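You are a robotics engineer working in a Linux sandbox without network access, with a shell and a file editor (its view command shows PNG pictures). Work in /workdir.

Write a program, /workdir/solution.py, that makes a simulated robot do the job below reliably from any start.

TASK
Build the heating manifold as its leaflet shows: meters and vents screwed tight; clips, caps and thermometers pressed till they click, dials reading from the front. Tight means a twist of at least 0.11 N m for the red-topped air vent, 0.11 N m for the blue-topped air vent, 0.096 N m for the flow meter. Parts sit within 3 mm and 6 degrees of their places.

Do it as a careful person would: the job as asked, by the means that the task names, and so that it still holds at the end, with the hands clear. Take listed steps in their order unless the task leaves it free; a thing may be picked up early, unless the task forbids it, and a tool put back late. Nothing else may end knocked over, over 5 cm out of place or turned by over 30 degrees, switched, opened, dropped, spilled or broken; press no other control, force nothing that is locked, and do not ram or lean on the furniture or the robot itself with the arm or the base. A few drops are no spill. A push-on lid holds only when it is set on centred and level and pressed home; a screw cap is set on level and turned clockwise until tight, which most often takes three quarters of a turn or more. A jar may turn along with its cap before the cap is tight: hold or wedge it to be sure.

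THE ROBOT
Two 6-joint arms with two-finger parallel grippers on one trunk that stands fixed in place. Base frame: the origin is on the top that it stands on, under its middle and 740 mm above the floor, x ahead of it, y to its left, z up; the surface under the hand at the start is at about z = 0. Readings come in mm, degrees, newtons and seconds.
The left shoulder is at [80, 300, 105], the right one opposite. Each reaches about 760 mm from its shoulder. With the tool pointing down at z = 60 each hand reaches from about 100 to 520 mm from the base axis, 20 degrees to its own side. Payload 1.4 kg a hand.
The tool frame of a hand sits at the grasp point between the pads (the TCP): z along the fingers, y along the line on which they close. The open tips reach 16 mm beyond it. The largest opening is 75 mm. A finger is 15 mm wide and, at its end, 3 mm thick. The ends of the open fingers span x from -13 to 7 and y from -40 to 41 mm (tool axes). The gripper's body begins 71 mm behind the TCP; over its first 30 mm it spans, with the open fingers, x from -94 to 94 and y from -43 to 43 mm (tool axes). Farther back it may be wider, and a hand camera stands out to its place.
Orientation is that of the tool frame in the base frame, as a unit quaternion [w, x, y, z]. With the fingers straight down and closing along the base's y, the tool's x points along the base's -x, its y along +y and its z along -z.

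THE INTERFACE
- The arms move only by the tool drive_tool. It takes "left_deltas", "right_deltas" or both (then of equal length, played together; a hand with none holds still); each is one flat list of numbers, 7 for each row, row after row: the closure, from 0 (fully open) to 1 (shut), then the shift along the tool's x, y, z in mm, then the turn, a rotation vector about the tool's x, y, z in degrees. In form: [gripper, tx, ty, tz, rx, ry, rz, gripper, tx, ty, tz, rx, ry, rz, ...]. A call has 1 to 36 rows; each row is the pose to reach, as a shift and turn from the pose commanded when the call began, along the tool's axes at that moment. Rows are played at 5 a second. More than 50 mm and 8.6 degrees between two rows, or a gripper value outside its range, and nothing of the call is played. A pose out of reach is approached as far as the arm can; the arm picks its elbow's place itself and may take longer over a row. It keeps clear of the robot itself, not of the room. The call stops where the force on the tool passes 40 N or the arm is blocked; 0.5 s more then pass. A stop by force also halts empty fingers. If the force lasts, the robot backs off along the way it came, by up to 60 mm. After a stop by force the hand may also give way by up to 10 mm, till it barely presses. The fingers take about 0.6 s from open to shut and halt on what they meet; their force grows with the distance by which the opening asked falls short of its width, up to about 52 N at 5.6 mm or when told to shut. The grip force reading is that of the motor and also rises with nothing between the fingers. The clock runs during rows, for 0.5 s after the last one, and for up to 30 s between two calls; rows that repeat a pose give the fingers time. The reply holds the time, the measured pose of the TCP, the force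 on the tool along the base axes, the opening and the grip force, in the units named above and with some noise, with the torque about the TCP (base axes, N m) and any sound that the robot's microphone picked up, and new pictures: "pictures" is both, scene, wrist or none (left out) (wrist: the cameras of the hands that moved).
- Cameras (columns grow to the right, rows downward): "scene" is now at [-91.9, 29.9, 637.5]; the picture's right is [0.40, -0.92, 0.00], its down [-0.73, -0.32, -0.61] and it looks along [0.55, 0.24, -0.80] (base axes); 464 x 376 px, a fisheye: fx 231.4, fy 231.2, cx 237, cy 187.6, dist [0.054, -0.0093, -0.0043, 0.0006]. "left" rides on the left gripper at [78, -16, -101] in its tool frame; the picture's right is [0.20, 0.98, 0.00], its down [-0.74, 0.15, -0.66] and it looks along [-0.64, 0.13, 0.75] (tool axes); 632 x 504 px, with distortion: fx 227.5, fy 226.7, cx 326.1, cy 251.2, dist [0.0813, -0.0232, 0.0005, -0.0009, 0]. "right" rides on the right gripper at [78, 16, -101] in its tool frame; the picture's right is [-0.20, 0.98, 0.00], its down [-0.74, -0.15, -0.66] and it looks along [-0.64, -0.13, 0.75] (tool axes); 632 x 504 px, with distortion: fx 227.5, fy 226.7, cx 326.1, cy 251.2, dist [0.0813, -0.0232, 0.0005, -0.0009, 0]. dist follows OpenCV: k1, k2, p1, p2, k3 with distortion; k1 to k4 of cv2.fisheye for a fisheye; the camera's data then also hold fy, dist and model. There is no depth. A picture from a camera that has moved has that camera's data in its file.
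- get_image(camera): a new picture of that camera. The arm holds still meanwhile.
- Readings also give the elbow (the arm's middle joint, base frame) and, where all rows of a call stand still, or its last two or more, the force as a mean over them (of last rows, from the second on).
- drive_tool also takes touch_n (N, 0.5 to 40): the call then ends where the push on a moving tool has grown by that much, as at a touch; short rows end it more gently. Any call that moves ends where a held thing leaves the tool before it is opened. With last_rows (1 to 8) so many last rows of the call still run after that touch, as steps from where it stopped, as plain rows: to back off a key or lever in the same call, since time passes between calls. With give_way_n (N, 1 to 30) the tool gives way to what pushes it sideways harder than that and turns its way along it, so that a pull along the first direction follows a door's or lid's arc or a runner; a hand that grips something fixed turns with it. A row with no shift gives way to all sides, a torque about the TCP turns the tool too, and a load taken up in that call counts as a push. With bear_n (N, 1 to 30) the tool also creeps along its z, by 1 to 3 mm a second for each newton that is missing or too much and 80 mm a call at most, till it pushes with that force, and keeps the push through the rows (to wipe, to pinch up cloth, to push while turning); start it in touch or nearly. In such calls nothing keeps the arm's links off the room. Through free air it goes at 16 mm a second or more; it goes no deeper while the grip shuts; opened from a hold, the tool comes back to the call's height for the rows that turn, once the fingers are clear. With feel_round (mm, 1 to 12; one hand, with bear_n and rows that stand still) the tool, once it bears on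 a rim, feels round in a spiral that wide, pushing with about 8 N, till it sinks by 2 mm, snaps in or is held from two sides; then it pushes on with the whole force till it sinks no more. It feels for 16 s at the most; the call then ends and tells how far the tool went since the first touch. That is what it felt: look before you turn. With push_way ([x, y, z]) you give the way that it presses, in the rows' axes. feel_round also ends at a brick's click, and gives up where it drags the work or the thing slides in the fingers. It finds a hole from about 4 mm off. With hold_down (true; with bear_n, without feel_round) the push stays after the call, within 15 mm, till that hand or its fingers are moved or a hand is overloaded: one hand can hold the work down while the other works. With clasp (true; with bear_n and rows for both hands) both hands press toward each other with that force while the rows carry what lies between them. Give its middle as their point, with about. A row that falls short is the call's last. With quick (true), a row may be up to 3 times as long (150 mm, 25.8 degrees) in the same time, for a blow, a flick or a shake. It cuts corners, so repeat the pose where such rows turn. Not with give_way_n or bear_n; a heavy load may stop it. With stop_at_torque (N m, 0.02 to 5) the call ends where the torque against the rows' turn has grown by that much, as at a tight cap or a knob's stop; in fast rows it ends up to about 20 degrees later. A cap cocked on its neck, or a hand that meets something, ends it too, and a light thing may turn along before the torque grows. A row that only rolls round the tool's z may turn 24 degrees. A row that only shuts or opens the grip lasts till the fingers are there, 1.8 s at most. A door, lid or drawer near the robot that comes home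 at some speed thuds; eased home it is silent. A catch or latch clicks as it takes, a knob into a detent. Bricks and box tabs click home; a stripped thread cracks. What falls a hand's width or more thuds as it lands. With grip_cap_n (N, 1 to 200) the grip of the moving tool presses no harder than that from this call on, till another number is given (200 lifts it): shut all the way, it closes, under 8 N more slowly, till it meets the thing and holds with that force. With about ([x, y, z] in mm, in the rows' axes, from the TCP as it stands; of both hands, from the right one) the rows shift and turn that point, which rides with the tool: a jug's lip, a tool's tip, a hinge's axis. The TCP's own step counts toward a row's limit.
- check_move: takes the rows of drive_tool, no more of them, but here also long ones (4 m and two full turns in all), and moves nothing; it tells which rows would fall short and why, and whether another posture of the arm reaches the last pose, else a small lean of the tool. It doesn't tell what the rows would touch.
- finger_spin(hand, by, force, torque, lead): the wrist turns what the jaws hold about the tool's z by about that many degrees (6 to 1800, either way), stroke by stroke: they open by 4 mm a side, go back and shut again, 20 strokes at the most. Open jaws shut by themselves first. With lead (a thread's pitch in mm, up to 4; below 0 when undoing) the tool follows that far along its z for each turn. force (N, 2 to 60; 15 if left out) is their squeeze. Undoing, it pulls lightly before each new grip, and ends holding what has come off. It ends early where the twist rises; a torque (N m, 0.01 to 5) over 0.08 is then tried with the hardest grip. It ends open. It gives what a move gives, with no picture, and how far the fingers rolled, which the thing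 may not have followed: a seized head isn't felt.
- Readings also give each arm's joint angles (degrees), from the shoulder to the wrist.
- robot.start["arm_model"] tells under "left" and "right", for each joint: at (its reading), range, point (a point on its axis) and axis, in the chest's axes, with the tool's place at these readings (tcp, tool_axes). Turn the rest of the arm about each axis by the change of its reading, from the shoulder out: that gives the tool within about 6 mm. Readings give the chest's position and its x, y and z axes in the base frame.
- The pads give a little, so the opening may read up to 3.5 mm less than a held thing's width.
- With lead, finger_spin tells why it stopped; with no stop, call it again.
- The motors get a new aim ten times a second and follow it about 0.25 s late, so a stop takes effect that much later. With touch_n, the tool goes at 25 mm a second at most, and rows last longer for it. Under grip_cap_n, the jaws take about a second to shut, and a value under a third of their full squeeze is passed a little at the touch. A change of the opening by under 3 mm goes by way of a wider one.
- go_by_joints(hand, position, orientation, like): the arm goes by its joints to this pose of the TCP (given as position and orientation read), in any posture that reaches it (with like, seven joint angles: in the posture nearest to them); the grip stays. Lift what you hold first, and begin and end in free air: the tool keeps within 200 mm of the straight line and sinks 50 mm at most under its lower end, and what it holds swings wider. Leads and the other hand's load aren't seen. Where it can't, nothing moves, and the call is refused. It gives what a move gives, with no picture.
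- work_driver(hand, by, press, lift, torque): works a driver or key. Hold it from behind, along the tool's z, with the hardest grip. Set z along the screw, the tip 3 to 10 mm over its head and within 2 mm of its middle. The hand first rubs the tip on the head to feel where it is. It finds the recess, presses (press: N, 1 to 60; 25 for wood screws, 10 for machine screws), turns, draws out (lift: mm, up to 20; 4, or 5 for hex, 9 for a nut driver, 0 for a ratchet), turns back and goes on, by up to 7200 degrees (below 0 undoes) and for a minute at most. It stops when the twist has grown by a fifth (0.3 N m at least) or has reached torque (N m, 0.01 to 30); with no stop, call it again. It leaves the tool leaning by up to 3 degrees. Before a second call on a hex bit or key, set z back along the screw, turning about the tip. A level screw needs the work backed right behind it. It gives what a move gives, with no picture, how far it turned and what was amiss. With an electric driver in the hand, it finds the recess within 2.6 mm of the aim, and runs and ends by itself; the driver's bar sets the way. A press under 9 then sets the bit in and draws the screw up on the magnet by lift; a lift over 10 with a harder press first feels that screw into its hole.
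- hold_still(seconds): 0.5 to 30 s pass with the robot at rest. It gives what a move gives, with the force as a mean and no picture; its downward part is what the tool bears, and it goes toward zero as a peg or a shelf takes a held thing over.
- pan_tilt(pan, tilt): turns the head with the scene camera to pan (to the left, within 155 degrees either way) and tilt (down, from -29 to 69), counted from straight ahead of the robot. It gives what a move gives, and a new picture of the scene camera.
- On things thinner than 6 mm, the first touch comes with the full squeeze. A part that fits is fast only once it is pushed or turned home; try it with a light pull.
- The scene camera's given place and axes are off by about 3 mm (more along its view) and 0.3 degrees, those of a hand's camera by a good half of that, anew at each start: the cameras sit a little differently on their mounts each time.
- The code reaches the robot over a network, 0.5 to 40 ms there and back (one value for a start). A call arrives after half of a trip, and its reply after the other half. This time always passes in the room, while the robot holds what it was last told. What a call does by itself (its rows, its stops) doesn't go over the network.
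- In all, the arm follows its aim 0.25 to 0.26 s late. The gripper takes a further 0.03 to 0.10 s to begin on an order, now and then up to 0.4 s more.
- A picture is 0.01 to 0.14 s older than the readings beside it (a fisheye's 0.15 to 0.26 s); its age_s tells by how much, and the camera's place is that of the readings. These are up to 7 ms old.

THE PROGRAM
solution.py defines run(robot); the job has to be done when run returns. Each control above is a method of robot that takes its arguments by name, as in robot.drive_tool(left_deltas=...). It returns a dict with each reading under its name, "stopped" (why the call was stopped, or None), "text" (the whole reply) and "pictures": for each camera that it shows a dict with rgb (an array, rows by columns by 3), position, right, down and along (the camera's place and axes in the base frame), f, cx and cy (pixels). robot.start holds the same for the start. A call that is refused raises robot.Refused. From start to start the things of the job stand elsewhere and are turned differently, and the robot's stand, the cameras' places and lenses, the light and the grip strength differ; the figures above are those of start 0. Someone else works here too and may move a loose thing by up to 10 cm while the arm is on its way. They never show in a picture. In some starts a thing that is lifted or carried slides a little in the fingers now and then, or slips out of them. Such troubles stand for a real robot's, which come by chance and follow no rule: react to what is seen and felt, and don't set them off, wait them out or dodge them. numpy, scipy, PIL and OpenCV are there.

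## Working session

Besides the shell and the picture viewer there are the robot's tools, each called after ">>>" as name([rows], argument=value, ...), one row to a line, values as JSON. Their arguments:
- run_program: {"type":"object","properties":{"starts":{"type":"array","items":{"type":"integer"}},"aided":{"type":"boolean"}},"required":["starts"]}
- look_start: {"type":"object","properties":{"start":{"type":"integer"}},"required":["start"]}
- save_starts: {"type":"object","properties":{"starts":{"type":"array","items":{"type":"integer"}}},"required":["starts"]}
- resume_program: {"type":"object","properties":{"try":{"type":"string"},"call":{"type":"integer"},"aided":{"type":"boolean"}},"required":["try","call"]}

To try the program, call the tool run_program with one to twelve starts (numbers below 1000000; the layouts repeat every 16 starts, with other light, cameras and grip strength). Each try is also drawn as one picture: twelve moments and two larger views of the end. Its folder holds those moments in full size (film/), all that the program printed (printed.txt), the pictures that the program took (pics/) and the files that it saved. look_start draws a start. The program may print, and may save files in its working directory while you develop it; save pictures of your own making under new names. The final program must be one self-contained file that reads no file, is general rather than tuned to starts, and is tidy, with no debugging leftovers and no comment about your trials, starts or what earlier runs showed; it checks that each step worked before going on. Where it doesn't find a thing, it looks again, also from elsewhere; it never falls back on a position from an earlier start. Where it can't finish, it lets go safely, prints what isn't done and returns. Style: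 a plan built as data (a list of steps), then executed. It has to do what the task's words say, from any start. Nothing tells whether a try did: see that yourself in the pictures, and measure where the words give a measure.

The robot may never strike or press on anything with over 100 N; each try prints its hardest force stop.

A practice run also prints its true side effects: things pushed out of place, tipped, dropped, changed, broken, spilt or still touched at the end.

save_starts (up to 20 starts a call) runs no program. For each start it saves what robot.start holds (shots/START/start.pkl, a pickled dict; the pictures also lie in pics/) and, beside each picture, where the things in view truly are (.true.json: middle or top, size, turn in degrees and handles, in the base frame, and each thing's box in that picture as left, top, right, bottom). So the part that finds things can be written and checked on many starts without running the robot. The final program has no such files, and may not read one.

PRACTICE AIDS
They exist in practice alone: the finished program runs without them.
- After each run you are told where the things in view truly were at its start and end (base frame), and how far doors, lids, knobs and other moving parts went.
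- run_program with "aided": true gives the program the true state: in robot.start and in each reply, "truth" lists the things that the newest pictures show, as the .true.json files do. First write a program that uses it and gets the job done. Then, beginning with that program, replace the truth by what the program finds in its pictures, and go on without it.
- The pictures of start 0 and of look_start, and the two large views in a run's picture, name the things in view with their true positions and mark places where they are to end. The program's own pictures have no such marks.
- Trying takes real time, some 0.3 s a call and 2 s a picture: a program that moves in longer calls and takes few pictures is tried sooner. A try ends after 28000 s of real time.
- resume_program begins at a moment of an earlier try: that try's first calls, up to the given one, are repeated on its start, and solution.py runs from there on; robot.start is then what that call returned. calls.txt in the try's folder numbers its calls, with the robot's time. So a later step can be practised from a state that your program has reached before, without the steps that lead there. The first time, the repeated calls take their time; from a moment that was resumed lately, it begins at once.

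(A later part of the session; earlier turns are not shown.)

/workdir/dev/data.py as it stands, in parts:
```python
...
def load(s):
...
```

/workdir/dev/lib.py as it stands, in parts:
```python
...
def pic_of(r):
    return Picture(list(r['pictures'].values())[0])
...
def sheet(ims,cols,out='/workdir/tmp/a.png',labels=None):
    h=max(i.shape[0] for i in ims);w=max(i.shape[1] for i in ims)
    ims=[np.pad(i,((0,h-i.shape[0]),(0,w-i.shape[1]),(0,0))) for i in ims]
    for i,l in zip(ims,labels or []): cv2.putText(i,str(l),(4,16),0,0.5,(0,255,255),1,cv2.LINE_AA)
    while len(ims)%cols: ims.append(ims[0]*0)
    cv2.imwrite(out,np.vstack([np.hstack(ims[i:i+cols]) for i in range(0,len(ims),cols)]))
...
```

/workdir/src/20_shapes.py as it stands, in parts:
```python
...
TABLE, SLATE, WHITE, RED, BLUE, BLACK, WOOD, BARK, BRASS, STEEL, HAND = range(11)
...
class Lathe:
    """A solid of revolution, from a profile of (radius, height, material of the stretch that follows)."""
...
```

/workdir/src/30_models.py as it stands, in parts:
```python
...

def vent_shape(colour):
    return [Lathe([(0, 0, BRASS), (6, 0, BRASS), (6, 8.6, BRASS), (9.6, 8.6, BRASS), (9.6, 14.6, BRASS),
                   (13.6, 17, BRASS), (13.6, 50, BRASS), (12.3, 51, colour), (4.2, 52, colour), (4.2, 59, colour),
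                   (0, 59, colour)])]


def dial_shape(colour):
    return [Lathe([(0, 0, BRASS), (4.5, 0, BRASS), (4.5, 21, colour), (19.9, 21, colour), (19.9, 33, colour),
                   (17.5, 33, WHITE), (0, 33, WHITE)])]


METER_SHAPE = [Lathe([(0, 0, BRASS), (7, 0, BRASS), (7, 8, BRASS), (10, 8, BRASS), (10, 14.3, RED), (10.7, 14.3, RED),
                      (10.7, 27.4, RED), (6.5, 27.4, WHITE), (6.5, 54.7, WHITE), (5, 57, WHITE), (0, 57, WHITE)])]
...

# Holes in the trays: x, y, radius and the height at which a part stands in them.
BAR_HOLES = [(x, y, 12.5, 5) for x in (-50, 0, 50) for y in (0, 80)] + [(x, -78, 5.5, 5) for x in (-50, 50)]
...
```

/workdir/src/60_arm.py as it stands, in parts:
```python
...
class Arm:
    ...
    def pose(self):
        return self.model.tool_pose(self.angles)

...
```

```bash
cd /workdir; cat src/65_world.py src/75_planning.py src/80_handling.py
```

```text
# ---------------------------------------------------------------------------
# What is where, and how much room there is around it
# ---------------------------------------------------------------------------

PLANAR = np.eye(6)[:, [0, 1, 5]]
CELL, CORNER, CELLS = 2.0, np.array([-240.0, -900.0]), (560, 930)
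MARGINS = np.array([1, 2, 4, 6, 9, 13, 18, 24])


def level_pose(x, y, z, yaw):
    return pose((x, y, z), rot(EZ * yaw))


def cells_of(points):
    cells = np.clip(np.rint((points[..., :2] - CORNER) / CELL).astype(int), 0, np.array(CELLS) - 1)
    return cells[..., 0], cells[..., 1]


class Thing(Body):
    """A part, the plate or a tray. One that serves as a landmark has its place in the estimate."""

    def __init__(self, shape, frame, kind=None, holes=()):
        super().__init__(shape, frame)
        self.kind, self.holes = kind, holes
        self.index, self.fitted, self.relief = None, False, (None, None)

    @property
    def middle(self):
        return apply(self.pose, self.kind.middle)

    @property
    def upright(self):
        return self.pose[2, 2] > 0.95

    def place(self):
        return np.r_[self.pose[:2, 3], heading(self.pose[:, 0])]

    def tops(self):
        """The cells that it covers and its height over them."""
        if self.relief[0] is None or abs(apply(self.relief[0], np.eye(3) * 150) - apply(self.pose, np.eye(3) * 150)).max() > 0.5:
            outline = self.edges(EZ * 1e4)[0]
            xs, ys = [np.arange(cell.min(), cell.max() + 1) for cell in cells_of(outline)]
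            grid = np.stack(np.meshgrid(xs, ys, indexing="ij"), -1).reshape(-1, 2)
            eye = np.r_[outline.mean(0)[:2], 1e5]
            rays = unit(np.c_[grid * CELL + CORNER, np.zeros(len(grid))] - eye)
            depth = cast([self], eye, rays)[0]
            hit = np.isfinite(depth)
            self.relief = self.pose, (grid[hit, 0], grid[hit, 1], eye[2] + depth[hit] * rays[hit, 2])
        return self.relief[1]


class Room:
    """A map of heights, swollen by each of the margins."""

    def __init__(self, heights):
        self.heights = heights
        layers = []
        for margin in MARGINS:
            kernel = cv2.getStructuringElement(cv2.MORPH_ELLIPSE, (2 * int(margin / CELL) + 1,) * 2)
            layers.append(cv2.dilate(heights, kernel) + np.float32(margin))
        self.layers = np.stack(layers, -1)

    def around(self, points):
        """The margin that each point keeps."""
        return np.r_[0, MARGINS][(points[..., 2:] > self.layers[cells_of(points)]).sum(-1)]


class World:
    """The things on the table."""

    def __init__(self):
        self.estimate = Estimate()
        self.plate, self.trays, self.parts = None, [], []
        self.clutter = np.zeros(CELLS, np.float32)

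    @property
    def things(self):
        return [thing for thing in [self.plate, *self.trays, *self.parts] if thing and not thing.held]

    def room(self, without=()):
        return Room(self.heights(without))

    def heights(self, without=()):
        heights = self.clutter.copy()
        for thing in self.things:
            if thing not in without:
                x, y, z = thing.tops()
                heights[x, y] = np.maximum(heights[x, y], z)
        return heights

    def mark(self, thing, spread):
        """Makes a landmark of a thing, known to within this spread of x, y and yaw."""
        if thing.index is None:
            thing.index = self.estimate.add(thing.place(), spread)
        self.estimate.reset(thing.index, thing.place(), spread)

    def sync(self):
        for thing in self.things:
            if thing.index is not None:
                x, y, yaw = self.estimate.mean[thing.index]
                thing.pose = level_pose(x, y, thing.pose[2, 3], yaw)

    def locate(self, picture, camera, hand=()):
        """Lays the landmarks on the picture, and learns from that where they and the camera are."""
        estimate = self.estimate
        marks = [thing for thing in self.things if thing.index is not None]
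        others = [thing for thing in self.things if thing.index is None] + list(hand)
        picture.pose = camera.camera_pose()

        def jacobian():
            return np.vstack([camera.camera_jacobian()] + [np.eye(len(estimate.mean))[m.index] for m in marks])

        cov = jacobian() @ estimate.cov @ jacobian().T * 2 + 1e-6 * np.eye(6 + 3 * len(marks))
        bounds = [0, *range(6, len(cov) + 1, 3)]
        roots = [np.linalg.cholesky(cov[a:b, a:b]) for a, b in zip(bounds, bounds[1:])]
        state, gained, support, weight = fit(picture, marks, others, roots[0], [PLANAR @ r for r in roots[1:]])
        good = support @ weight > max(25, 0.3 * weight.sum())
        if good:
            root = block_diag(*roots)
            beyond = root @ (np.linalg.solve(gained + 1e-4 * np.eye(len(state)), gained @ state + state) - state)
            eye, places = picture.pose, [m.place() for m in marks]

            def measure():
                errors = [wrap(place - estimate.mean[m.index]) for place, m in zip(places, marks)]
                return jacobian(), np.concatenate([twist_to(camera.camera_pose(), eye), *errors]) + beyond

            estimate.update(measure, np.linalg.inv(root).T @ gained @ np.linalg.inv(root) / 4)
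        self.sync()
        picture.pose = camera.camera_pose()
        return good


# ---------------------------------------------------------------------------
# Choosing grips and ways
# ---------------------------------------------------------------------------

PLAY = 12.0
TUCKED = np.array([0, -12, 85, 62, 90, 0])


def finger_points():
    """Points on a finger whose inner face is at y = 0."""
    points = []
    for z in (16, 11, 5, -2, -10, -19, -28, -38, -50, -62):
        back, inner, outer = [np.interp(-z, -FINGER[:, 0], column) for column in FINGER.T[1:]]
        xs = np.linspace(back, FINGER_FRONT, int((FINGER_FRONT - back) / 9) + 2)
        points += [(x, outer, z) for x in xs] + [(x, inner, z) for x in xs[[0, -1]]]
    return np.array(points)


def body_points(sign):
    """Points on the palm, the camera and the wrist."""
    palm = itertools.product(np.linspace(-94, 8, 8), np.linspace(-44, 44, 7), (-70,))
    rim = itertools.product((-94, 8), np.linspace(-44, 44, 5), (-88, -106))
    camera = itertools.product((62, 78, 94), np.array([-18, 0, 18]) - 16 * sign, (-85, -101, -119))
    bracket = itertools.product((25, 44), (-25, 0, 25), (-100, -125))
    wrist = [(36 * np.cos(a) - 44, 36 * np.sin(a), z) for a in np.arange(8) * np.pi / 4 for z in (-135, -165, -200)]
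    return np.array([*palm, *rim, *camera, *bracket, *wrist], float)


FINGER_POINTS = finger_points()
BODY_POINTS = {sign: body_points(sign) for sign in (-1, 1)}


def spread_out(frames, points):
    return points @ np.swapaxes(frames[..., :3, :3], -1, -2) + frames[..., None, :3, 3]


def hand_margins(arm, room, frames, opening):
    """The least room that the fingertips, the fingers and the rest of the hand have at each pose."""
    finger = FINGER_POINTS + EY * opening / 2
    fingers = np.minimum(*[room.around(spread_out(frames, finger * [1, side, 1])) for side in (-1, 1)])
    tips = FINGER_POINTS[:, 2] > 0
    body = room.around(spread_out(frames, BODY_POINTS[arm.sign]))
    return np.stack([fingers[..., tips].min(-1), fingers[..., ~tips].min(-1), body.min(-1)], -1)


def crowding(margins):
    """What it costs to have so little room; infinite if the hand would touch."""
    cost = (np.array([2.0, 8.0, 24.0]) / np.maximum(margins, 0.5)).sum(-1)
    return np.where((margins >= [1, 2, 6]).all(-1), cost, np.inf)


def raised(frames, height):
    out = np.array(frames)
    out[..., 2, 3] += height
    return out


def withdrawn(arm, frames, rise):
    """The poses from which the hand comes down on these: above and behind them, leaning as the wrist needs."""
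    out = raised(frames, rise)
    out[..., :3, 3] += 50 * unit(EZ - out[..., :3, 2])
    lean = np.clip(arm.model.reach(out)[0][..., 3] - 82, 0, 15) * 1.5
    across = unit(np.cross(out[..., :3, 3] - arm.kin.base, EZ))
    out[..., :3, :3] = Rotation.from_rotvec(across * lean[..., None] * RAD).as_matrix() @ out[..., :3, :3]
    return out


def station_costs(arm, room, frames, opening, rise):
    """What it costs the arm to work at each of these poses, coming down the last rise mm straight."""
    stages = np.stack([frames, raised(frames, rise / 2), raised(frames, rise), withdrawn(arm, frames, rise)], 1)
    angles, spare = arm.model.reach(stages)
    spare = np.where(abs(angles[:, 0] - angles[:, -1]).max(-1) < 60, spare.min(1), 0)
    costs, able = np.full(len(frames), np.inf), spare > 2
    costs[able] = crowding(hand_margins(arm, room, stages[able], opening).min(1)) + 12 / spare[able]
    return costs


def grip_costs(arm, room, kind, frame, rise):
    """For each grip of a part at this pose: its least cost, and the tool's pose for that."""
    frames = frame @ kind.turns @ np.array([grip.frame for grip in kind.grips])[:, None]
    widths = np.array([grip.width for grip in kind.grips])
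    costs = np.zeros(frames.shape[:2])
    for width in set(widths):
        some = frames[widths == width]
        costs[widths == width] = station_costs(arm, room, some.reshape(-1, 4, 4), width + PLAY, rise).reshape(len(some), -1)
    costs += (frames[..., 2, 1] / 0.25) ** 2
    return costs.min(1), frames[np.arange(len(frames)), costs.argmin(1)]


def stopovers(room, part):
    """Free places on the table where a part may be set down, upright or lying as it does."""
    grid = np.array([(x, y, 0) for x in range(140, 560, 20) for y in range(-560, 561, 20)], float)
    bare = room.layers[..., -1] <= MARGINS[-1]
    ring = np.array([rot(EZ * a) @ EX * 25 for a in range(0, 360, 60)])
    grid = grid[bare[cells_of(grid[:, None] + ring)].all(1)]
    spots = []
    for wish in ((200, 0), (200, 120), (200, -120), (330, 0), (220, -300), (220, 300), (330, -430), (330, 430)):
        spots += sorted(grid.tolist(), key=lambda spot: norm(np.array(spot[:2]) - wish))[:1]
    kind, frames = part.kind, []
    lying = max(kind.rests, key=lambda rest: rest[2, :3] @ part.pose[2, :3] if not kind.round else -abs(rest[2, 2] - part.pose[2, 2]))
    for rest in [np.eye(4)] + ([] if part.upright else [lying]):
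        yaws = [0] if kind.round and abs(rest[2, 2]) > 0.95 else range(0, 360, 45)
        frames += [level_pose(*spot, yaw) @ rest for spot in sorted(set(map(tuple, spots))) for yaw in yaws]
    return [frame for frame in frames if bare[cells_of(apply(frame, kind.hull))].all()]


@dataclass
class Transfer:
    """One carrying of a part: by which arm and grip, from which pose of the tool, to which pose of the part."""

    arm: Arm
    grip: Grip
    start: np.ndarray
    goal: np.ndarray
    final: bool
    cost: float


def choose_transfer(arms, room, part, seat, rise, penalties):
    """The first transfer of the cheapest way of a part to its seat, with up to two stopovers."""
    kind = part.kind
    own = np.array([grip.cost + penalties.get(grip, 0) for grip in kind.grips])

    def costs(frame, height):
        return np.array([grip_costs(arm, room, kind, frame, height)[0] for arm in arms])

    start, tools = map(np.array, zip(*[grip_costs(arm, room, kind, part.pose, LIFT) for arm in arms]))
    start += own / 2 + np.array([[penalties.get(arm, 0)] for arm in arms])
    ends = [costs(seat, rise) + own]
    goals = [seat]
    if (start + ends[0]).min() > STOPOVER + 10:
        stops = stopovers(room, part)
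        at = [costs(stop, LIFT) + own / 4 for stop in stops]
        direct = [(cost + ends[0]).min() + STOPOVER for cost in at]
        onward = np.min([cost + rest for cost, rest in zip(at, direct)] + ends, 0)
        ends += [cost + (cost + onward).min() + STOPOVER for cost in at]
        goals += stops
    totals = start + np.array(ends)
    goal, arm, grip = np.unravel_index(totals.argmin(), totals.shape)
    if np.isfinite(totals.min()):
        return Transfer(arms[arm], kind.grips[grip], tools[arm, grip], goals[goal], goal == 0, totals.min())


LIFT, STOPOVER = 16.0, 14.0


def free_way(arm, room, goal):
    """The corners of a way through free air to these joint readings: over an arch, if need be."""
    best = -np.inf, None
    for tuck, lift in ((0, 0), (0, 6), (0.15, 6), (0, 12), (0.3, 12), (0.6, 8), (0.3, 22), (1, 0), (1, 15)):
        corners = [end + tuck * (TUCKED - end) * [0, 1, 1, 1, 1, 0] + lift * np.array([0, -1, 0, 1, 0, 0])
                   for end in (arm.angles, goal)]
        corners = [*np.clip(corners, *(arm.kin.range + [4, -4]).T), goal] if tuck or lift else [goal]
        frames = np.array([arm.model.tool_pose(angles) for angles in arm.paced(corners, 14, 5)])
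        margins = hand_margins(arm, room, frames, arm.width).min(-1)
        if arm.held:
            load = spread_out(frames @ arm.in_hand, arm.held.kind.hull)
            margins = np.minimum(margins, room.around(load).min(-1))
        ends = np.minimum(norm(frames[:, :3, 3] - frames[0, :3, 3]), norm(frames[:, :3, 3] - frames[-1, :3, 3]))
        spare = (margins - np.clip(ends / 3, 1, 18)).min()
        if spare >= 0:
            return corners
        best = max(best, (spare, corners), key=lambda way: way[0])
    return best[1]


# ---------------------------------------------------------------------------
# Looking, fetching and carrying
# ---------------------------------------------------------------------------


class Trouble(Exception):
    """A step did not go as planned."""


def aligned(frame, goal, kind):
    """Of the poses in which a part is at the goal, the one nearest to its present pose."""
    if kind.round:
        return pose(goal[:3, 3], swing(frame[:3, 2], goal[:3, 2]) @ frame[:3, :3])
    return min(goal @ kind.turns, key=lambda option: norm(twist_to(frame, option)[3:]))


class Handler:
    """Two arms that take turns, and the cameras."""

    def __init__(self, robot):
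        self.robot, self.world = robot, World()
        self.arms = [Arm(robot, side, self.world.estimate) for side in ("left", "right")]
        self.head = Head(self.world.estimate)

    def look(self, arm):
        arm.model.unsettle()
        picture = arm.picture()
        self.world.locate(picture, arm, self.in_view_of(arm))
        return picture

    def in_view_of(self, arm):
        if arm.held:
            arm.held.pose = arm.pose @ arm.in_hand
        return arm.bodies() + [arm.held] * bool(arm.held)

    def sight(self, arm, picture, part, spread):
        """Fits a resting part to the picture, and tells how well its edges were met."""
        others = [thing for thing in self.world.things if thing is not part] + self.in_view_of(arm)
        turning = 0 if part.kind.round and part.upright else spread * 40 / part.kind.radius
        return fit(picture, [part], others, None, [PLANAR * [spread, spread, turning]])[2][0]

    def gauge(self, arm, picture, slide):
        """Fits the held part to the picture, and tells how well its edges were met."""
        part, tool = arm.held, arm.pose
        part.pose = tool @ arm.in_hand
        shifts = np.vstack([tool[:3, :3] * [slide, 0.3, slide], np.zeros((3, 3))])
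        turning = screws(apply(tool, EZ * 8), tool[:3, :3].T, part.pose[:3, 3]) * [0.6, 2 * slide, 0.6]
        support = fit(picture, [part], self.world.things + arm.bodies(), None, [np.c_[shifts, turning]])[2][0]
        arm.in_hand = inv(tool) @ part.pose
        return support

    def travel(self, arm, goal, then=None):
        """Takes the hand through free air to a pose, and then straight on to another."""
        arm.model.unsettle()
        path = arm.paced(free_way(arm, self.world.room(), arm.model.angles_for(goal)))
        if not (arm.follow(path) if then is None else arm.arrive(path + arm.line(then, 15, goal))):
            raise Trouble("the arm was stopped on its way")

    def park(self, arm):
        goal = pose((130, 550 * arm.sign, 200), rot(EZ * 75 * arm.sign) @ rot(-EY * 20) @ DOWN)
        if norm(twist_to(arm.pose, goal)[:3]) > 30:
            self.travel(arm, goal)

    def call_up(self, arm):
        for other in self.arms:
            if other is not arm:
                self.park(other)

    def pick(self, part, transfer):
        arm, grip = transfer.arm, transfer.grip
        relative = inv(part.pose) @ transfer.start
        self.call_up(arm)
        arm.opening = grip.width + PLAY
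        hover = withdrawn(arm, transfer.start, LIFT)
        self.travel(arm, hover, hover)
        before = part.pose
        picture = self.look(arm)
        support = self.sight(arm, picture, part, 3)
        snap("hover", picture, [part], self.world.things + arm.bodies())
        trace("hover", support, twist_to(before, part.pose))
        tool = part.pose @ relative
        arm.come_down(tool, LIFT, 2)
        before = part.pose
        picture = self.look(arm)
        support = self.sight(arm, picture, part, 1.5)
        snap("down", picture, [part], self.world.things + arm.bodies())
        tool = part.pose @ relative
        trace("down", support, twist_to(before, part.pose), twist_to(arm.pose, tool))
        arm.open_to(0)
        trace("shut", arm.width, twist_to(arm.pose, tool))
        arm.held, part.held, arm.in_hand = part, True, inv(arm.pose) @ part.pose
        arm.in_hand[1, 3] -= apply(arm.in_hand, grip.point)[1]
        arm.model.load = part.kind.load
        tool = arm.pose
        up = raised(tool, LIFT + 20 * part.kind.load)
        arm.follow(arm.line(up, 6) + arm.line(withdrawn(arm, up, 0), 20, up), 0)
        trace("lifted", arm.width, twist_to(arm.pose, withdrawn(arm, up, 0)))

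    def holding_pose(self, arm, goal):
        """The tool's pose at which the held part is at the goal."""
        return aligned(arm.pose @ arm.in_hand, goal, arm.held.kind) @ inv(arm.in_hand)

    def bring(self, transfer, goal, entry):
        """Brings the held part to just above where it enters its place; goal() tells that place."""
        arm, grip, part = transfer.arm, transfer.grip, transfer.arm.held
        costs, tools = grip_costs(arm, self.world.room(), part.kind, goal(), entry + 10)
        tool = tools[part.kind.grips.index(grip)]
        self.travel(arm, withdrawn(arm, tool, entry + 10), raised(tool, entry + 10))
        before = arm.in_hand
        picture = self.look(arm)
        support = self.gauge(arm, picture, 2)
        snap("gauge", picture, [part], self.world.things + arm.bodies())
        tool = raised(self.holding_pose(arm, goal()), entry + 2.5)
        trace("gauge", support, twist_to(before, arm.in_hand), twist_to(arm.pose, tool))
        arm.come_down(tool, 6, 0.7)

    def push(self, arm, goal, forces):
        """Lowers the held part to the goal and pushes it down with these forces in turn."""
        tool = self.holding_pose(arm, goal)
        path = arm.line(tool, 4)
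        aims = arm.led(path)
        aims += [aims[-1] + arm.pushing(path[-1], goal[:3, 3], -EZ * force) for force in forces]
        return arm.send(aims)

    def ease(self, arm):
        arm.send([(arm.aim + arm.angles) / 2, arm.angles])

    def release(self, arm, opening, rise):
        part = arm.held
        part.pose = arm.pose @ arm.in_hand
        arm.open_to(opening)
        arm.held, part.held, arm.model.load = None, False, 0
        tool = arm.pose
        arm.follow(arm.line(raised(tool, rise), 10) + arm.line(withdrawn(arm, tool, rise), 20, raised(tool, rise)))
```

```bash
cd /workdir; cat dev/mk.sh dev/aid.py dev/dbg.py dev/exlib.py dev/ex11.py dev/lib.py dev/data.py dev/cal1.py dev/t5.py dev/snapv.py
```

```text
#!/bin/bash
cd /workdir; cat src/*.py "$@" > solution.py; python -c "import ast;ast.parse(open('solution.py').read())"
TRUE_KINDS={'red-ended manifold bar':RED_BAR,'blue-ended manifold bar':BLUE_BAR,'valve insert':INSERT,'bar clip':CLIP,'flow meter':METER,'valve cap':CAP,'red-topped air vent':RED_VENT,'blue-topped air vent':BLUE_VENT}
def true_world(W,U):
    m=np.array([t['centre'] for t in U if t['name']=='flow meter']);px,py=m[0,0]-65,m[:,1].max()+217
    bb=[t for t in U if 'manifold' in t['name'] and 40<t['centre'][2]<44][-1];LT=level_pose(*bb['centre'][:2],0,bb['yaw'])@pose((1.4,-80 if 'red' in bb['name'] else 0,0))
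    W.plate=Thing(PLATE_SHAPE,level_pose(px,py,0,0));W.mark(W.plate,[.01]*3)
    W.trays=[Thing(tray_shape(300,230,BAR_HOLES),LT,holes=BAR_HOLES),Thing(tray_shape(280,250,PART_HOLES),level_pose(px+30,py-310,0,0),holes=PART_HOLES)]
    for t in W.trays: W.mark(t,[3,3,1])
    for k,x in ((RED_DIAL,50),(BLUE_DIAL,-50)): W.parts.append(Thing(k.shape,LT@level_pose(x,-78,5,-90),k))
    for t in U:
        k=TRUE_KINDS.get(t['name'])
        if not k: continue
        if t.get('tilt'):
            T=level_pose(*t['centre'][:2],0,t['yaw'])@k.rests[1]
        else:
            T=level_pose(*t['centre'][:2],t['foot_top_z'][0],t['yaw'])
            if 'manifold' in t['name']: T=T@pose((1.4,0,0))
        W.parts.append(Thing(k.shape,T,k))
    X,Y=np.meshgrid(*[np.arange(n)*CELL+c for n,c in zip(CELLS,CORNER)],indexing='ij')
    C=W.clutter
    C[(X>px+185)&(Y>py-210)&(Y<py+222)]=400;C[X>715]=400;C[(X>320)&(Y<py-485)]=100
    C[np.hypot(X,Y)<45]=600
    for s in (-1,1): C[np.hypot(X-60,Y-300*s)<60]=160
import pickle, os, sys, time, io, glob
np.set_printoptions(suppress=True,precision=2,linewidth=200)
class Tap:
    def __init__(s,r,n=0):
        s.r=r;s.start=r.start;s.Refused=r.Refused;s.n=n;s.log=[];s.truth={};s.t=0;s.pics=0
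        s.see(r.start)
    def see(s,r):
        if 'time' in r: s.t=r['time']
        if r.get('truth'): s.last_truth=r['truth']
    def __getattr__(s,name):
        f=getattr(s.r,name)
        def call(**k):
            r=f(**k);s.n+=1;s.see(r)
            s.log.append((s.n,name,k,{a:b for a,b in r.items() if a!='pictures'}))
            extra=[l for l in r['text'].split('\n') if l and not any(l.startswith(p) for p in ('time','left_','right_','chest','head pan','left joints','right joints','truth','stop'))]
            if (extra or r['stopped']) and name not in('get_image','pan_tilt'): trace('  #',(r['stopped'] or '').replace('; the commanded pose is now the measured one','')[:110],' / '.join(extra)[:160])
            return r
        return call
TAP=[None];TR=open('trace.txt','w')
def trace(*a):
    def f(x):
        if isinstance(x,(float,np.floating)): return '%.2f'%x
        if isinstance(x,np.ndarray): return '['+' '.join('%.1f'%v for v in x.ravel())+']'
        return str(x)
    print(TAP[0].n if TAP[0] else '',*map(f,a),file=TR,flush=True)
_G=globals()
def _statics():
    d={}
    for k in KINDS:
        d['k'+k.name]=k;d['s'+k.name]=k.shape
        for i,g in enumerate(k.grips): d['g%s%d'%(k.name,i)]=g
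    for n,v in list(_G.items()):
        if isinstance(v,type) and v.__module__==Thing.__module__: d['c'+n]=v
    d['plate']=PLATE_SHAPE;d['robot']=TAP[0]
    for s in (-1,1): d['f%d'%s]=FINGER_SHAPES[s]
    d['palm']=PALM_SHAPE
    return d
def _blank(c): return c.__new__(c)
def dump(o,path):
    ids={id(v):k for k,v in _statics().items() if v is not None};ids[id(_blank)]='blank'
    class P(pickle.Pickler):
        def persistent_id(s,x): return ids.get(id(x))
    P(open(path,'wb')).dump(o)
def undump(path):
    d=_statics()
    class U(pickle.Unpickler):
        def persistent_load(s,k): return d[k]
    return U(open(path,'rb')).load()
def checkpoint(H):
    dump(H,'state_%d.pkl'%TAP[0].n);trace('checkpoint')
def save_log():
    pickle.dump(TAP[0].log,open('log.pkl','wb'))
def snap(name,pic,bodies,others=()):
    os.makedirs('snaps',exist_ok=True)
    import copy
    p=copy.copy(pic);p.smooth=None
    dump((p,[(b.shape,b.pose,b.held) for b in bodies],[(b.shape,b.pose,b.held) for b in others]),'snaps/%04d_%s.pkl'%(TAP[0].n,name))
def survey_truth(start):
    d=glob.glob('/workdir/runs/00[89]_start%d'%(start%16))[0];L=pickle.load(open(d+'/log.pkl','rb'));st=pickle.load(open(d+'/start.pkl','rb'))
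    U=[]
    for r in [st]+L:
        for t in r.get('truth',[]):
            if not any(u['name']==t['name'] and norm(np.array(u['centre'])-t['centre'])<9 for u in U): U.append(t)
    return U
def start_number(): return int(os.getcwd().split('start')[-1])
def true_of(name,near):
    c=[t for t in getattr(TAP[0],'last_truth',[]) if name.split()[-1] in t['name']]
    return min(c,key=lambda t:norm(np.array(t['centre'])-near)) if c else None
def begin(robot):
    TAP[0]=Tap(robot);H=Handler(TAP[0]);W=H.world;true_world(W,survey_truth(start_number()))
    for a in H.arms: H.park(a)
    P=W.plate.pose[:2,3]
    for A in H.arms[::-1]:
        s=A.sign;H.call_up(A)
        for (dx,dy),roll,tilt,z in (((20,330*s),-50*s,15,165),((-30,250*s),60*s,5,140),((0,100*s),-80*s,10,140),((-20,20*s),0,35,150),((20,0),80*s,15,130)):
            p=np.r_[P+[dx,dy],z]
            for t in range(tilt,70,2):
                T=pose(p,rot(EZ*heading(p-A.kin.base))@rot(-EY*t)@rot(EZ*roll)@DOWN)
                if A.model.reach(T)[1]>5:
                    H.travel(A,T);b=A.pose;H.look(A);trace('view',twist_to(b,A.pose),A.aim-A.angles,A.model.sense);break
    return H
def fetch(H,kind,goal,entry):
    W=H.world
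    p=min([p for p in W.parts if p.kind is kind and not p.fitted],key=lambda p:norm(p.middle-goal()[:3,3]))
    T=choose_transfer(H.arms,W.room([p]),p,goal(),entry+10,{});trace('==',kind.name,T.arm.side,T.grip.tilt,T.cost,T.final)
    H.pick(p,T);H.bring(T,goal,entry);return p,T
def ramp(H,arm,goal,forces):
    H.push(arm,goal,[0]);base=arm.aim;q=arm.angles
    for f in forces:
        ok=arm.send([base+arm.pushing(q,goal[:3,3],-EZ*f)]*3)
        P=arm.pose@arm.in_hand
        trace('push',f,twist_to(aligned(P,goal,arm.held.kind),P),np.array(arm.reply[arm.side+'_wrist_force']),arm.width)
        if not ok: break
def finish(H,p,T,rise=16):
    arm=T.arm;H.ease(arm);snap('in',H.look(arm),H.in_view_of(arm)[3:],arm.bodies()+H.world.things)
    H.release(arm,T.grip.width+PLAY,rise);p.fitted=True
    pic=H.look(arm);b=p.pose
    sup=fit(pic,[p],[t for t in H.world.things if t is not p]+arm.bodies(),None,[np.diag([2,2,3,1,1,1.])])[2]
    trace('after',sup[0],twist_to(b,p.pose),p.pose[:3,3],true_of(p.kind.name,p.middle));snap('after',pic,[p],H.world.things+arm.bodies())

def resume(robot,path):
    TAP[0]=Tap(robot,int(path.split('_')[-1][:-4]));return undump(path)
def turning(arm,room,kind,frame,grips):
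    best=None
    for g in grips:
        tools=frame@kind.turns@g.frame;c=station_costs(arm,room,tools,g.width+PLAY,8)
        for i in range(24):
            for n in range(3,9):
                cc=c[(i-np.arange(n+1))%24].max()+g.cost+60/n
                if best is None or cc<best[0]: best=(cc,g,tools[i],n*15)
    return best
def screw(H,p,cap):
    W=H.world;goal=lambda:pose(p.pose[:3,3])
    c,g,tool,span,arm=min([(*turning(a,W.room([p]),p.kind,goal(),p.kind.grips[:29]),a) for a in H.arms],key=lambda t:t[0]);trace('turning',arm.side,c,g.tilt,span)
    H.call_up(arm);arm.opening=g.width+PLAY
    H.travel(arm,withdrawn(arm,tool,16),withdrawn(arm,tool,16));H.look(arm);arm.come_down(tool,16,1.5)
    about=lambda a:pose(goal()[:3,3])@about_z(-a)@pose(-goal()[:3,3])
    tot=0;tight=0
    while tot<1900 and tight<3:
        arm.opening=0;arm.send([arm.aim]*2,grip_cap_n=200 if tight else cap)
        path=[arm.model.angles_for(about(b)@tool) for b in np.arange(7.5,span+1,7.5)]
        ok=arm.follow(path,0,stop_at_torque=0.2 if tight<2 else 3);r=arm.reply
        tot+=span;tight+=not ok or tight>=2
        trace(' turn',tot,ok,twist_to(tool,arm.pose),np.array(r[arm.side+'_wrist_force']),np.array(r[arm.side+'_torque'])*100,arm.width,(true_of(p.kind.name,p.middle) or {}).get('yaw'))
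        b=-twist_to(tool,arm.pose)[5]
        arm.open_to(g.width+PLAY)
        arm.follow([arm.model.angles_for(about(b)@tool) for b in np.linspace(b,0,int(b/8)+2)],0)
    pic=H.look(arm);sup=fit(pic,[p],[t for t in W.things if t is not p]+arm.bodies(),None,[np.diag([1,1,3,1,1,1.])])[2]
    trace('seen',sup[0],p.pose[:3,3],true_of(p.kind.name,p.middle))
    snap('screwed',pic,[p],W.things+arm.bodies())
    arm.follow(arm.line(raised(tool,16))+arm.line(withdrawn(arm,tool,16),20,raised(tool,16)));checkpoint(H)
def run(robot):
    H=begin(robot);W=H.world;checkpoint(H)
    try:
        bars={}
        for k,x in ((RED_BAR,48),(BLUE_BAR,-48)):
            goal=lambda:W.plate.pose@level_pose(x,0,12,-90)
            p,T=fetch(H,k,goal,11);ramp(H,T.arm,goal(),[10]);finish(H,p,T)
            p.pose=level_pose(*p.pose[:2,3],12,heading(p.pose[:,0]));W.mark(p,[1,1,.5]);bars[k]=p;checkpoint(H)
        goal=lambda:bars[BLUE_BAR].pose@pose((0,0,54.7))
        p,T=fetch(H,INSERT,goal,11.3);ramp(H,T.arm,goal(),[2,6,12]);finish(H,p,T);checkpoint(H)
        goal=lambda:bars[BLUE_BAR].pose@pose((0,0,57))
        p,T=fetch(H,CAP,goal,27);ramp(H,T.arm,goal(),[2,5,9,14,20]);finish(H,p,T);checkpoint(H)
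        goal=lambda:bars[BLUE_BAR].pose@pose((-121,0,53))
        p,T=fetch(H,BLUE_DIAL,goal,21);ramp(H,T.arm,goal(),[2,5,9,14,20]);finish(H,p,T);checkpoint(H)
        goal=lambda:bars[BLUE_BAR].pose@pose((121,0,56))
        p,T=fetch(H,BLUE_VENT,goal,5);ramp(H,T.arm,goal(),[2,5]);finish(H,p,T);checkpoint(H)
        screw(H,p,27)
    finally: save_log()
import glob,pickle,sys,time,json,os
for _f in sorted(glob.glob('/workdir/src/*.py')):
    exec(compile(open(_f).read(),_f,'exec'))
np.set_printoptions(suppress=True,precision=2,linewidth=170)
def pic_of(r):
    return Picture(list(r['pictures'].values())[0])
def overlay(pic,bodies,others=(),sc=2,crop=None,allpts=False,flip=False):
    im=cv2.resize(pic.rgb[:,:,::-1].copy(),None,fx=sc,fy=sc,interpolation=cv2.INTER_CUBIC)
    if bodies:
        e=Edges(pic,bodies,others)
        if len(e.points):
            e.search(3,2);t,_=e.match(np.zeros(len(e.points)),0.8)
            for p,n,ok in zip(e.pixels,e.normals,t>0.3):
                a=(p+.5)*sc-.5;d=n[::-1]*[1,-1]*(1.0 if sc<3 else 2)
                cv2.line(im,tuple(((a-d)*16).astype(int)),tuple(((a+d)*16).astype(int)),(0,255,0) if ok else (255,0,255),1,cv2.LINE_AA,4)
    if crop is not None:
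        x0,y0,x1,y1=[int(v*sc) for v in crop]
        im=cv2.copyMakeBorder(im,600,600,600,600,0)[y0+600:y1+600,x0+600:x1+600]
    return im[::-1,::-1].copy() if flip else im.copy()
def sheet(ims,cols,out='/workdir/tmp/a.png',labels=None):
    h=max(i.shape[0] for i in ims);w=max(i.shape[1] for i in ims)
    ims=[np.pad(i,((0,h-i.shape[0]),(0,w-i.shape[1]),(0,0))) for i in ims]
    for i,l in zip(ims,labels or []): cv2.putText(i,str(l),(4,16),0,0.5,(0,255,255),1,cv2.LINE_AA)
    while len(ims)%cols: ims.append(ims[0]*0)
    cv2.imwrite(out,np.vstack([np.hstack(ims[i:i+cols]) for i in range(0,len(ims),cols)]))
def rect(p,F,xs,ys,plane,sc=5,gamma=1,lines=()):
    X,Y=np.meshgrid(np.arange(xs[0],xs[1],1/sc),np.arange(ys[1],ys[0],-1/sc))
    pts=plane(X,Y);px=p.project(apply(F,pts.reshape(-1,3))).reshape(X.shape+(2,)).astype(np.float32)
    im=cv2.remap((255*(p.rgb[:,:,::-1]/255.)**gamma).astype(np.uint8),px,None,cv2.INTER_CUBIC)
    for x in range(int(np.ceil(xs[0]/10))*10,xs[1],10):
        u=int((x-xs[0])*sc);cv2.line(im,(u,0),(u,im.shape[0] if x==0 else 8),(255,0,255),1);cv2.putText(im,str(x),(u+2,16),0,.33,(255,0,0),1)
        for y in range(int(np.ceil(ys[0]/10))*10,ys[1],10): cv2.circle(im,(u,int((ys[1]-y)*sc)),1,(0,0,255),-1)
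    for y in range(int(np.ceil(ys[0]/10))*10,ys[1],10):
        v=int((ys[1]-y)*sc);cv2.line(im,(0,v),(im.shape[1] if y==0 else 10,v),(255,0,255),1);cv2.putText(im,str(y),(12,v+4),0,.33,(255,0,0),1)
    return im
from lib import *
def load(s):
    d=glob.glob('/workdir/runs/00[89]_start%d'%s)[0];L=pickle.load(open(d+'/log.pkl','rb'));st=pickle.load(open(d+'/start.pkl','rb'))
    T={}
    for r in [st]+L:
        for t in r.get('truth',[]): T[t['name'],round(t['centre'][0]/8),round(t['centre'][1]/8)]=t
    U=[]
    for t in T.values():
        if not any(u['name']==t['name'] and norm(np.array(u['centre'])-t['centre'])<9 for u in U): U.append(t)
    return st,[r for r in L if r['pictures']],U
if __name__=='__main__':
    for s in range(16):
        st,L,U=load(s);m=np.array([t['centre'] for t in U if t['name']=='flow meter'])
        print(s,len(L),len(U),'plate',m[0,0]-65,m[:,1].max()+217,'|',' '.join('%s(%d,%d,%d)%s'%(t['name'].replace('-topped air ','').replace('valve ','').replace('dial ','')[:5],*t['centre'],'L%d'%t['tilt'] if t.get('tilt') else '') for t in U if 'insert' in t['name'] or 'vent' in t['name'] or 'therm' in t['name'] or t.get('tilt')))
from data import *
def at(x,y,z,a): return pose((x,y,z),rot(EZ*a))
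PLANAR=np.eye(6)[:,[0,1,5]]
def hand_bodies(T,width):
    return [Body(FINGER_SHAPES[s],T@pose((0,s*width/2,0)),True) for s in (-1,1)]+[Body(PALM_SHAPE,T,True)]
SH={'red-ended manifold bar':bar_shape(RED),'blue-ended manifold bar':bar_shape(BLUE),'valve insert':INSERT_SHAPE,'bar clip':clip_shape(),'flow meter':METER_SHAPE,'valve cap':CAP_SHAPE,'red-topped air vent':vent_shape(RED),'blue-topped air vent':vent_shape(BLUE)}
def truth_bodies(U):
    B=[];d=sorted([t for t in U if 'therm' in t['name']],key=lambda t:-t['centre'][0])
    for t in U:
        if t.get('tilt') or 'foot_top_z' not in t: continue
        sh=SH.get(t['name']) or dial_shape(RED if t is d[0] and t['centre'][0]>340 else BLUE)
        T=at(*t['centre'][:2],t['foot_top_z'][0],t['yaw'])
        if 'manifold' in t['name']: T=T@pose((1.4,0,0))
        B.append(Body(sh,T));B[-1].name=t['name']
    return B
class Mark(Body):
    def __init__(s,E,shape,x,y,z,a,sd):
        s.shape,s.E,s.z,s.held=shape,E,z,False;s.index=E.add([x,y,a],sd);s.sync()
    def sync(s): x,y,a=s.E.mean[s.index];s.pose=at(x,y,s.z,a)
def locate(E,p,predict,jac,marks,others):
    p.pose=predict();J=jac();C=J@E.cov@J.T;S=np.linalg.cholesky(C*2+1e-6*np.eye(6))
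    Ss=[np.linalg.cholesky(E.cov[np.ix_(m.index,m.index)]*2+1e-6*np.eye(3)) for m in marks]
    p0=p.pose
    state,gained,sup,wt=fit(p,marks,others,S,[PLANAR@s for s in Ss])
    from scipy.linalg import block_diag
    Si=np.linalg.inv(block_diag(S,*Ss));n=len(state)
    raw=np.linalg.solve(gained+1e-4*np.eye(n),(gained+np.eye(n))@state)
    if sup@wt>25 and sup@wt/wt.sum()>0.3:
        extra=np.linalg.solve(Si,raw-state)
        cam=p.pose;got=[np.r_[m.pose[:2,3],heading(m.pose[:,0])] for m in marks]
        def measure():
            res=np.r_[twist_to(predict(),cam),np.concatenate([np.r_[g[:2]-E.mean[m.index][:2],wrap(g[2]-E.mean[m.index][2])] for g,m in zip(got,marks)])]+extra
            return np.vstack([jac()]+[np.eye(len(E.mean))[m.index] for m in marks]),res
        E.update(measure,Si.T@gained@Si/4)
    for m in marks: m.sync()
    p.pose=predict()
    return twist_to(p0,p.pose),sup,wt,np.sqrt(np.diag(C))
def calibrate(s,verbose=True):
    st,L,U=load(s);E=Estimate();M={h:ArmModel(st,h,E) for h in ('left','right')}
    m=np.array([t['centre'] for t in U if t['name']=='flow meter']);px,py=m[0,0]-65,m[:,1].max()+217
    bb=[t for t in U if 'manifold' in t['name'] and t['centre'][2]>40][-1];LT=at(*bb['centre'][:2],0,bb['yaw'])@pose((1.4,-80 if 'red' in bb['name'] else 0,0))
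    marks=[Mark(E,PLATE_SHAPE,px,py,0,0,[.01]*3),Mark(E,tray_shape(300,230,BAR_HOLES),*LT[:3,3],bb['yaw'],[3,3,1]),Mark(E,tray_shape(280,250,PART_HOLES),px+30,py-310,0,0,[3,3,.7])]
    B=truth_bodies(U);out=[]
    sc=E.add(np.zeros(6),[3,3,4,.3,.3,.3])
    for r in L[2:]+L[:2]:
        p=pic_of(r);h=r['hand']
        if h=='scene':
            o=[];res=locate(E,p,lambda:moved(p.given,E.mean[sc]),lambda:np.eye(len(E.mean))[sc],marks,B)
        else:
            A=M[h];q=A.kin.exact(read_pose(r,h));A.sense=np.sign(q-getattr(A,'q',q));A.q=q;A.unsettle()
            o=hand_bodies(A.tool_pose(q),r[h+'_gripper_width'])
            res=locate(E,p,lambda:A.camera_pose(q),lambda:A.camera_jacobian(q),marks,B+o);o=hand_bodies(A.tool_pose(q),r[h+'_gripper_width'])
        out.append((p,h,o,res))
        if verbose: print(s,h[0],res[0].round(1),'sd',res[3].round(1),res[1].round(2),res[2].round())
    return E,M,marks,B,out
if __name__=='__main__':
    for s in map(int,sys.argv[1:]):
        t=time.time();E,M,marks,B,out=calibrate(s);print(time.time()-t,[E.mean[m.index] for m in marks])
        for h in M: print(h,E.mean[M[h].offsets],E.mean[M[h].stand],E.mean[M[h].mount],np.sqrt(np.diag(E.cov))[M[h].mount])
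from data import *
exec(open('/workdir/dev/aid.py').read())
class R: pass
for s in map(int,sys.argv[1:]):
    st,L,U=load(s);r=R();r.start=st;W=World();arms=[Arm(r,h,W.estimate) for h in ('left','right')];true_world(W,U)
    P=W.plate.pose;bar={RED:P@level_pose(48,0,11,-90),BLUE:P@level_pose(-48,0,11,-90)}
    steps=[(RED_BAR,bar[RED],30),(BLUE_BAR,bar[BLUE],30)]+[(CLIP,bar[c]@pose((x,0,6)),55) for c in (RED,BLUE) for x in (-85,85)]+[(METER,bar[RED]@pose((x,0,53)),22) for x in (-50,0,50)]+[(INSERT,bar[BLUE]@pose((x,0,54.7)),25) for x in (-50,0,50)]+[(CAP,bar[BLUE]@pose((x,0,57)),40) for x in (-50,0,50)]+[(RED_VENT,bar[RED]@pose((121,0,52.4)),22),(BLUE_VENT,bar[BLUE]@pose((121,0,52.4)),22),(RED_DIAL,bar[RED]@pose((-121,0,53)),35),(BLUE_DIAL,bar[BLUE]@pose((-121,0,53)),35)]
    t=time.time();print('start',s,P[:2,3],end=': ')
    for k,seat,rise in steps:
        c=[p for p in W.parts if p.kind is k and not p.fitted]
        if not c: print('none',k.name,end=' | ');continue
        p=min(c,key=lambda p:norm(p.middle-seat[:3,3]))
        for i in range(4):
            T=choose_transfer(arms,W.room([p]),p,seat,rise,{})
            if T is None: print('\n  FAIL',k.name,p.middle.round(),p.upright);break
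            print('%s:%s%d/%.0f%s'%(k.name.split()[-1][:3],T.arm.side[0],T.grip.tilt,T.cost,'' if T.final else '>'),end=' ')
            p.pose=T.goal
            if T.final: break
        p.pose=seat;p.fitted=True
    print(round(time.time()-t))
from lib import *
os.chdir('/workdir/tmp');exec(open('/workdir/dev/dbg.py').read());os.chdir('/workdir')
def loadsnap(f):
    p,B,O=undump(f);p.smooth=cv2.GaussianBlur(p.rgb.astype(np.float32),(0,0),0.6)
    return p,[Body(*b) for b in B],[Body(*b) for b in O]
def tile(f,size=330,raw=False):
    p,B,O=loadsnap(f);px=np.clip(p.project(B[0].edges(p.pose[:3,3])[0]),0,p.size);c=(px.min(0)+px.max(0))/2;h=max(np.ptp(px,axis=0).max()/2+18,45)
    sc=size/2/h
    im=overlay(p,[] if raw else B,O,sc,(c[0]-h,c[1]-h,c[0]+h,c[1]+h),flip=True)
    return cv2.resize(im,(size,size))
if __name__=='__main__':
    fs=[f for a in sys.argv[1:] for f in sorted(glob.glob(a))]
    sheet([tile(f) for f in fs],4,labels=[os.path.basename(f)[:-4] for f in fs])
```

```bash
cd /workdir; export OMP_NUM_THREADS=1 OPENBLAS_NUM_THREADS=1; python - <<'E'
import re
s=open('src/30_models.py').read()
old=s[s.index('def vent_shape'):s.index('def dial_shape')]
s=s.replace(old,'''def vent_shape(colour):
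    return [Lathe([(0, 0, BRASS), (5.5, 0, BRASS), (5.5, 8, BRASS), (9.4, 8, BRASS), (9.4, 14.6, BRASS),
                   (13.9, 17.6, BRASS), (13.9, 48, BRASS), (12.3, 49.2, colour), (12.3, 51.7, colour),
                   (4.4, 51.7, colour), (4.4, 58.7, colour), (0, 58.7, colour)])]


''')
old=s[s.index('METER_SHAPE ='):s.index('# Holes in the trays')]
s=s.replace(old,'''METER_SHAPE = [Lathe([(0, 0, BRASS), (6.7, 0, BRASS), (6.7, 7.8, BRASS), (9.8, 7.8, BRASS), (9.8, 14.4, RED),
                      (10.8, 14.4, RED), (10.8, 27.5, RED), (6.6, 27.5, WHITE), (6.6, 54.6, WHITE), (5.5, 57.1, WHITE),
                      (0, 57.1, WHITE)])]
INSERT_SHAPE = [Lathe([(0, 0, BRASS), (7.6, 0, BRASS), (7.6, 10.9, BRASS), (9.2, 10.9, BRASS), (9.2, 22.3, BRASS),
                       (4, 22.3, STEEL), (1.7, 23, STEEL), (1.7, 28.4, STEEL), (0, 28.4, STEEL)])]
CAP_SHAPE = [Lathe([(0, 0, BLUE), (16, 0, BLUE), (16, 24.9, BLUE), (13.6, 29.7, BLUE), (0, 29.7, BLUE)])]

''')
open('src/30_models.py','w').write(s)
E
cat > tmp/v.py <<'E'
import sys;sys.path.insert(0,'/workdir/dev')
from data import *
ims=[]
for s in (0,1,5,9,11,13):
    st,L,U=load(s);p=pic_of(L[2]);ims.append(cv2.resize(p.rgb[:,:,::-1],None,fx=1.4,fy=1.4))
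sheet(ims,3,labels=(0,1,5,9,11,13))
E
python tmp/v.py
```

```text
(no output)
```

View /workdir/tmp/a.png

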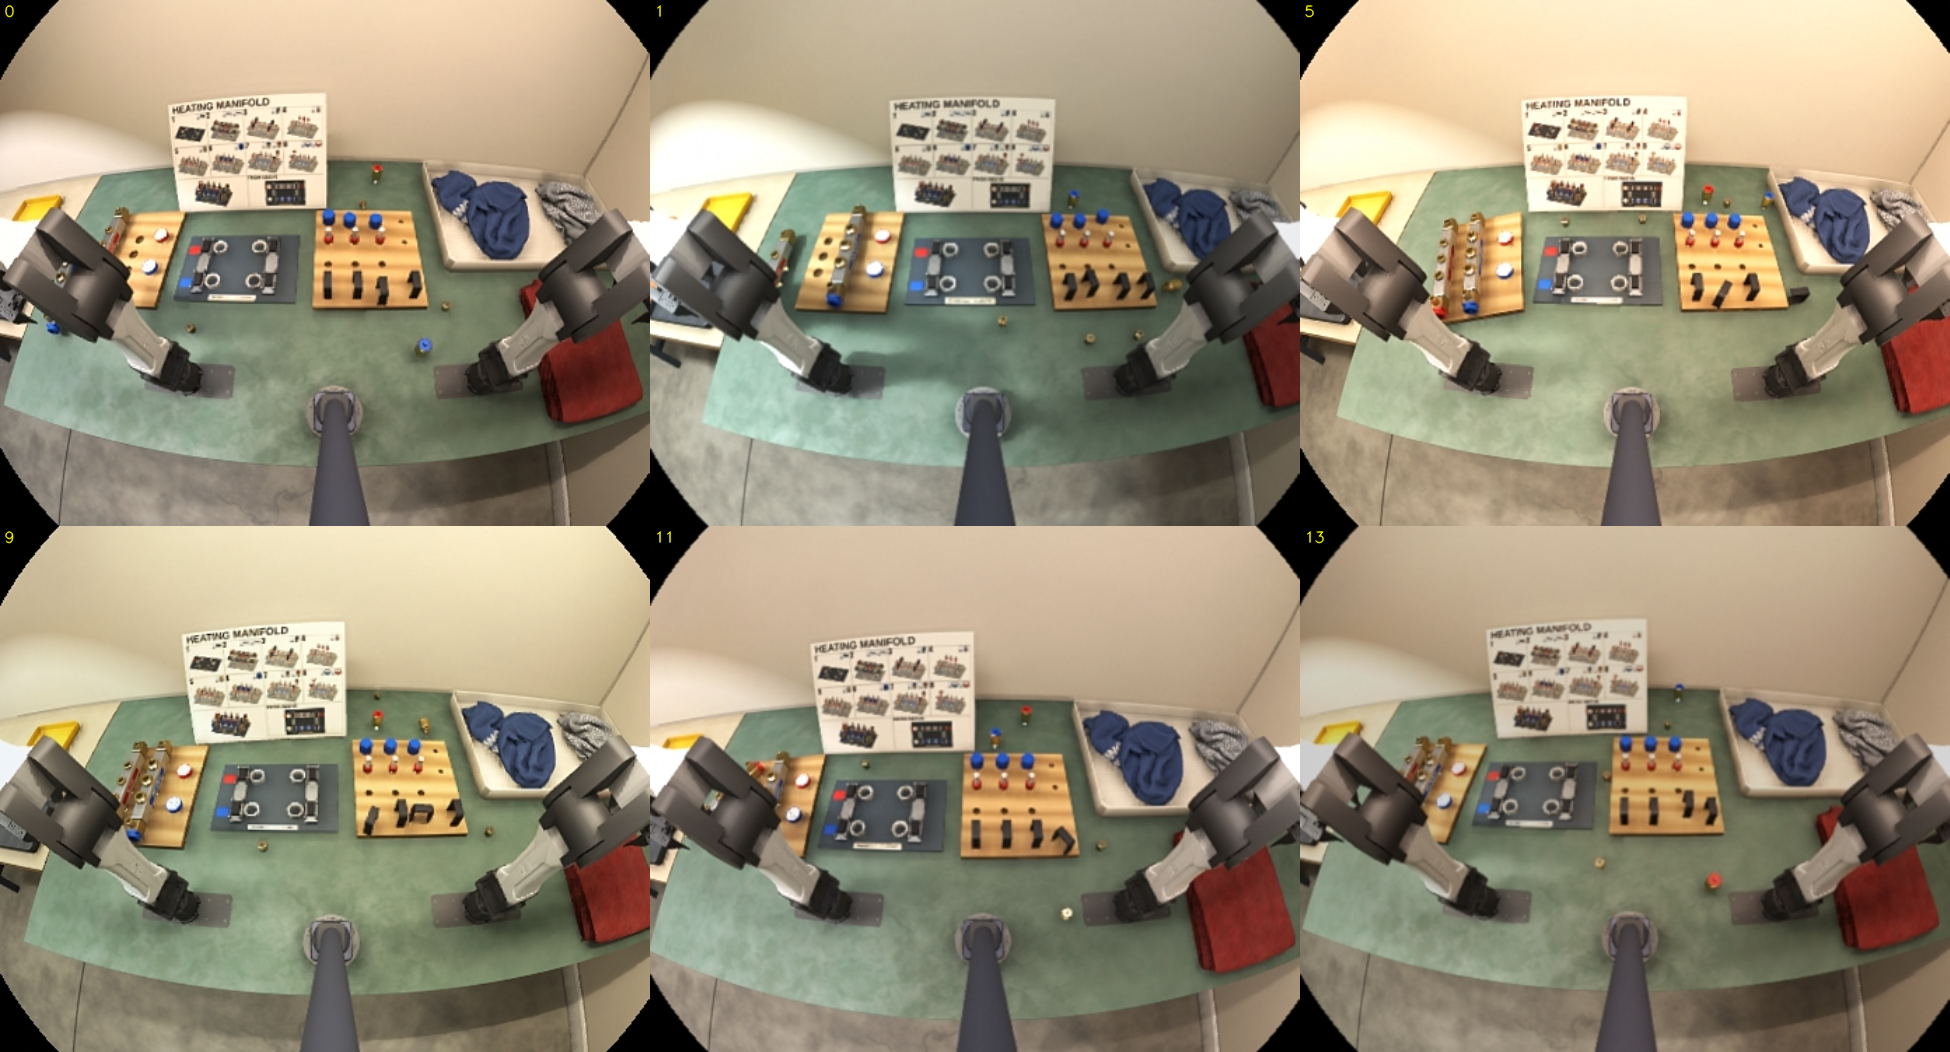

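```bash
cd /workdir; export OMP_NUM_THREADS=1 OPENBLAS_NUM_THREADS=1; cat > tmp/v.py <<'E'
import sys;sys.path.insert(0,'/workdir/dev')
from data import *
s=int(sys.argv[1])
st,L,U=load(s)
ims=[cv2.resize(pic_of(r).rgb[::-1,::-1,::-1],None,fx=.75,fy=.75) for r in L[:2]+L[3:]]
sheet(ims,4,labels=[0,1,3,4,5,6,7,8,9,10,11,12])
for r in L[:2]+L[3:]: p=pic_of(r);print(p.pose[:3,3].round(),p.pose[:3,2].round(2))
E
python tmp/v.py 9
```

```text
[116. 443. 268.] [ 0.11  0.87 -0.49]
[ 119. -445.  269.] [ 0.11 -0.87 -0.48]
[ 288. -276.  247.] [ 0.53  0.61 -0.6 ]
[234. -80. 238.] [ 0.59 -0.34 -0.73]
[361. -55. 236.] [-0.23  0.68 -0.7 ]
[238.  15. 186.] [ 0.62  0.74 -0.25]
[271. 153. 228.] [ 0.66 -0.2  -0.72]
[256. 460. 248.] [ 0.8  -0.03 -0.6 ]
[297. 299. 238.] [ 0.07  0.68 -0.73]
[308. 313. 235.] [ 0.21 -0.68 -0.7 ]
[202. 199. 190.] [ 0.89 -0.37 -0.25]
[294.  74. 229.] [ 0.49  0.48 -0.73]
```

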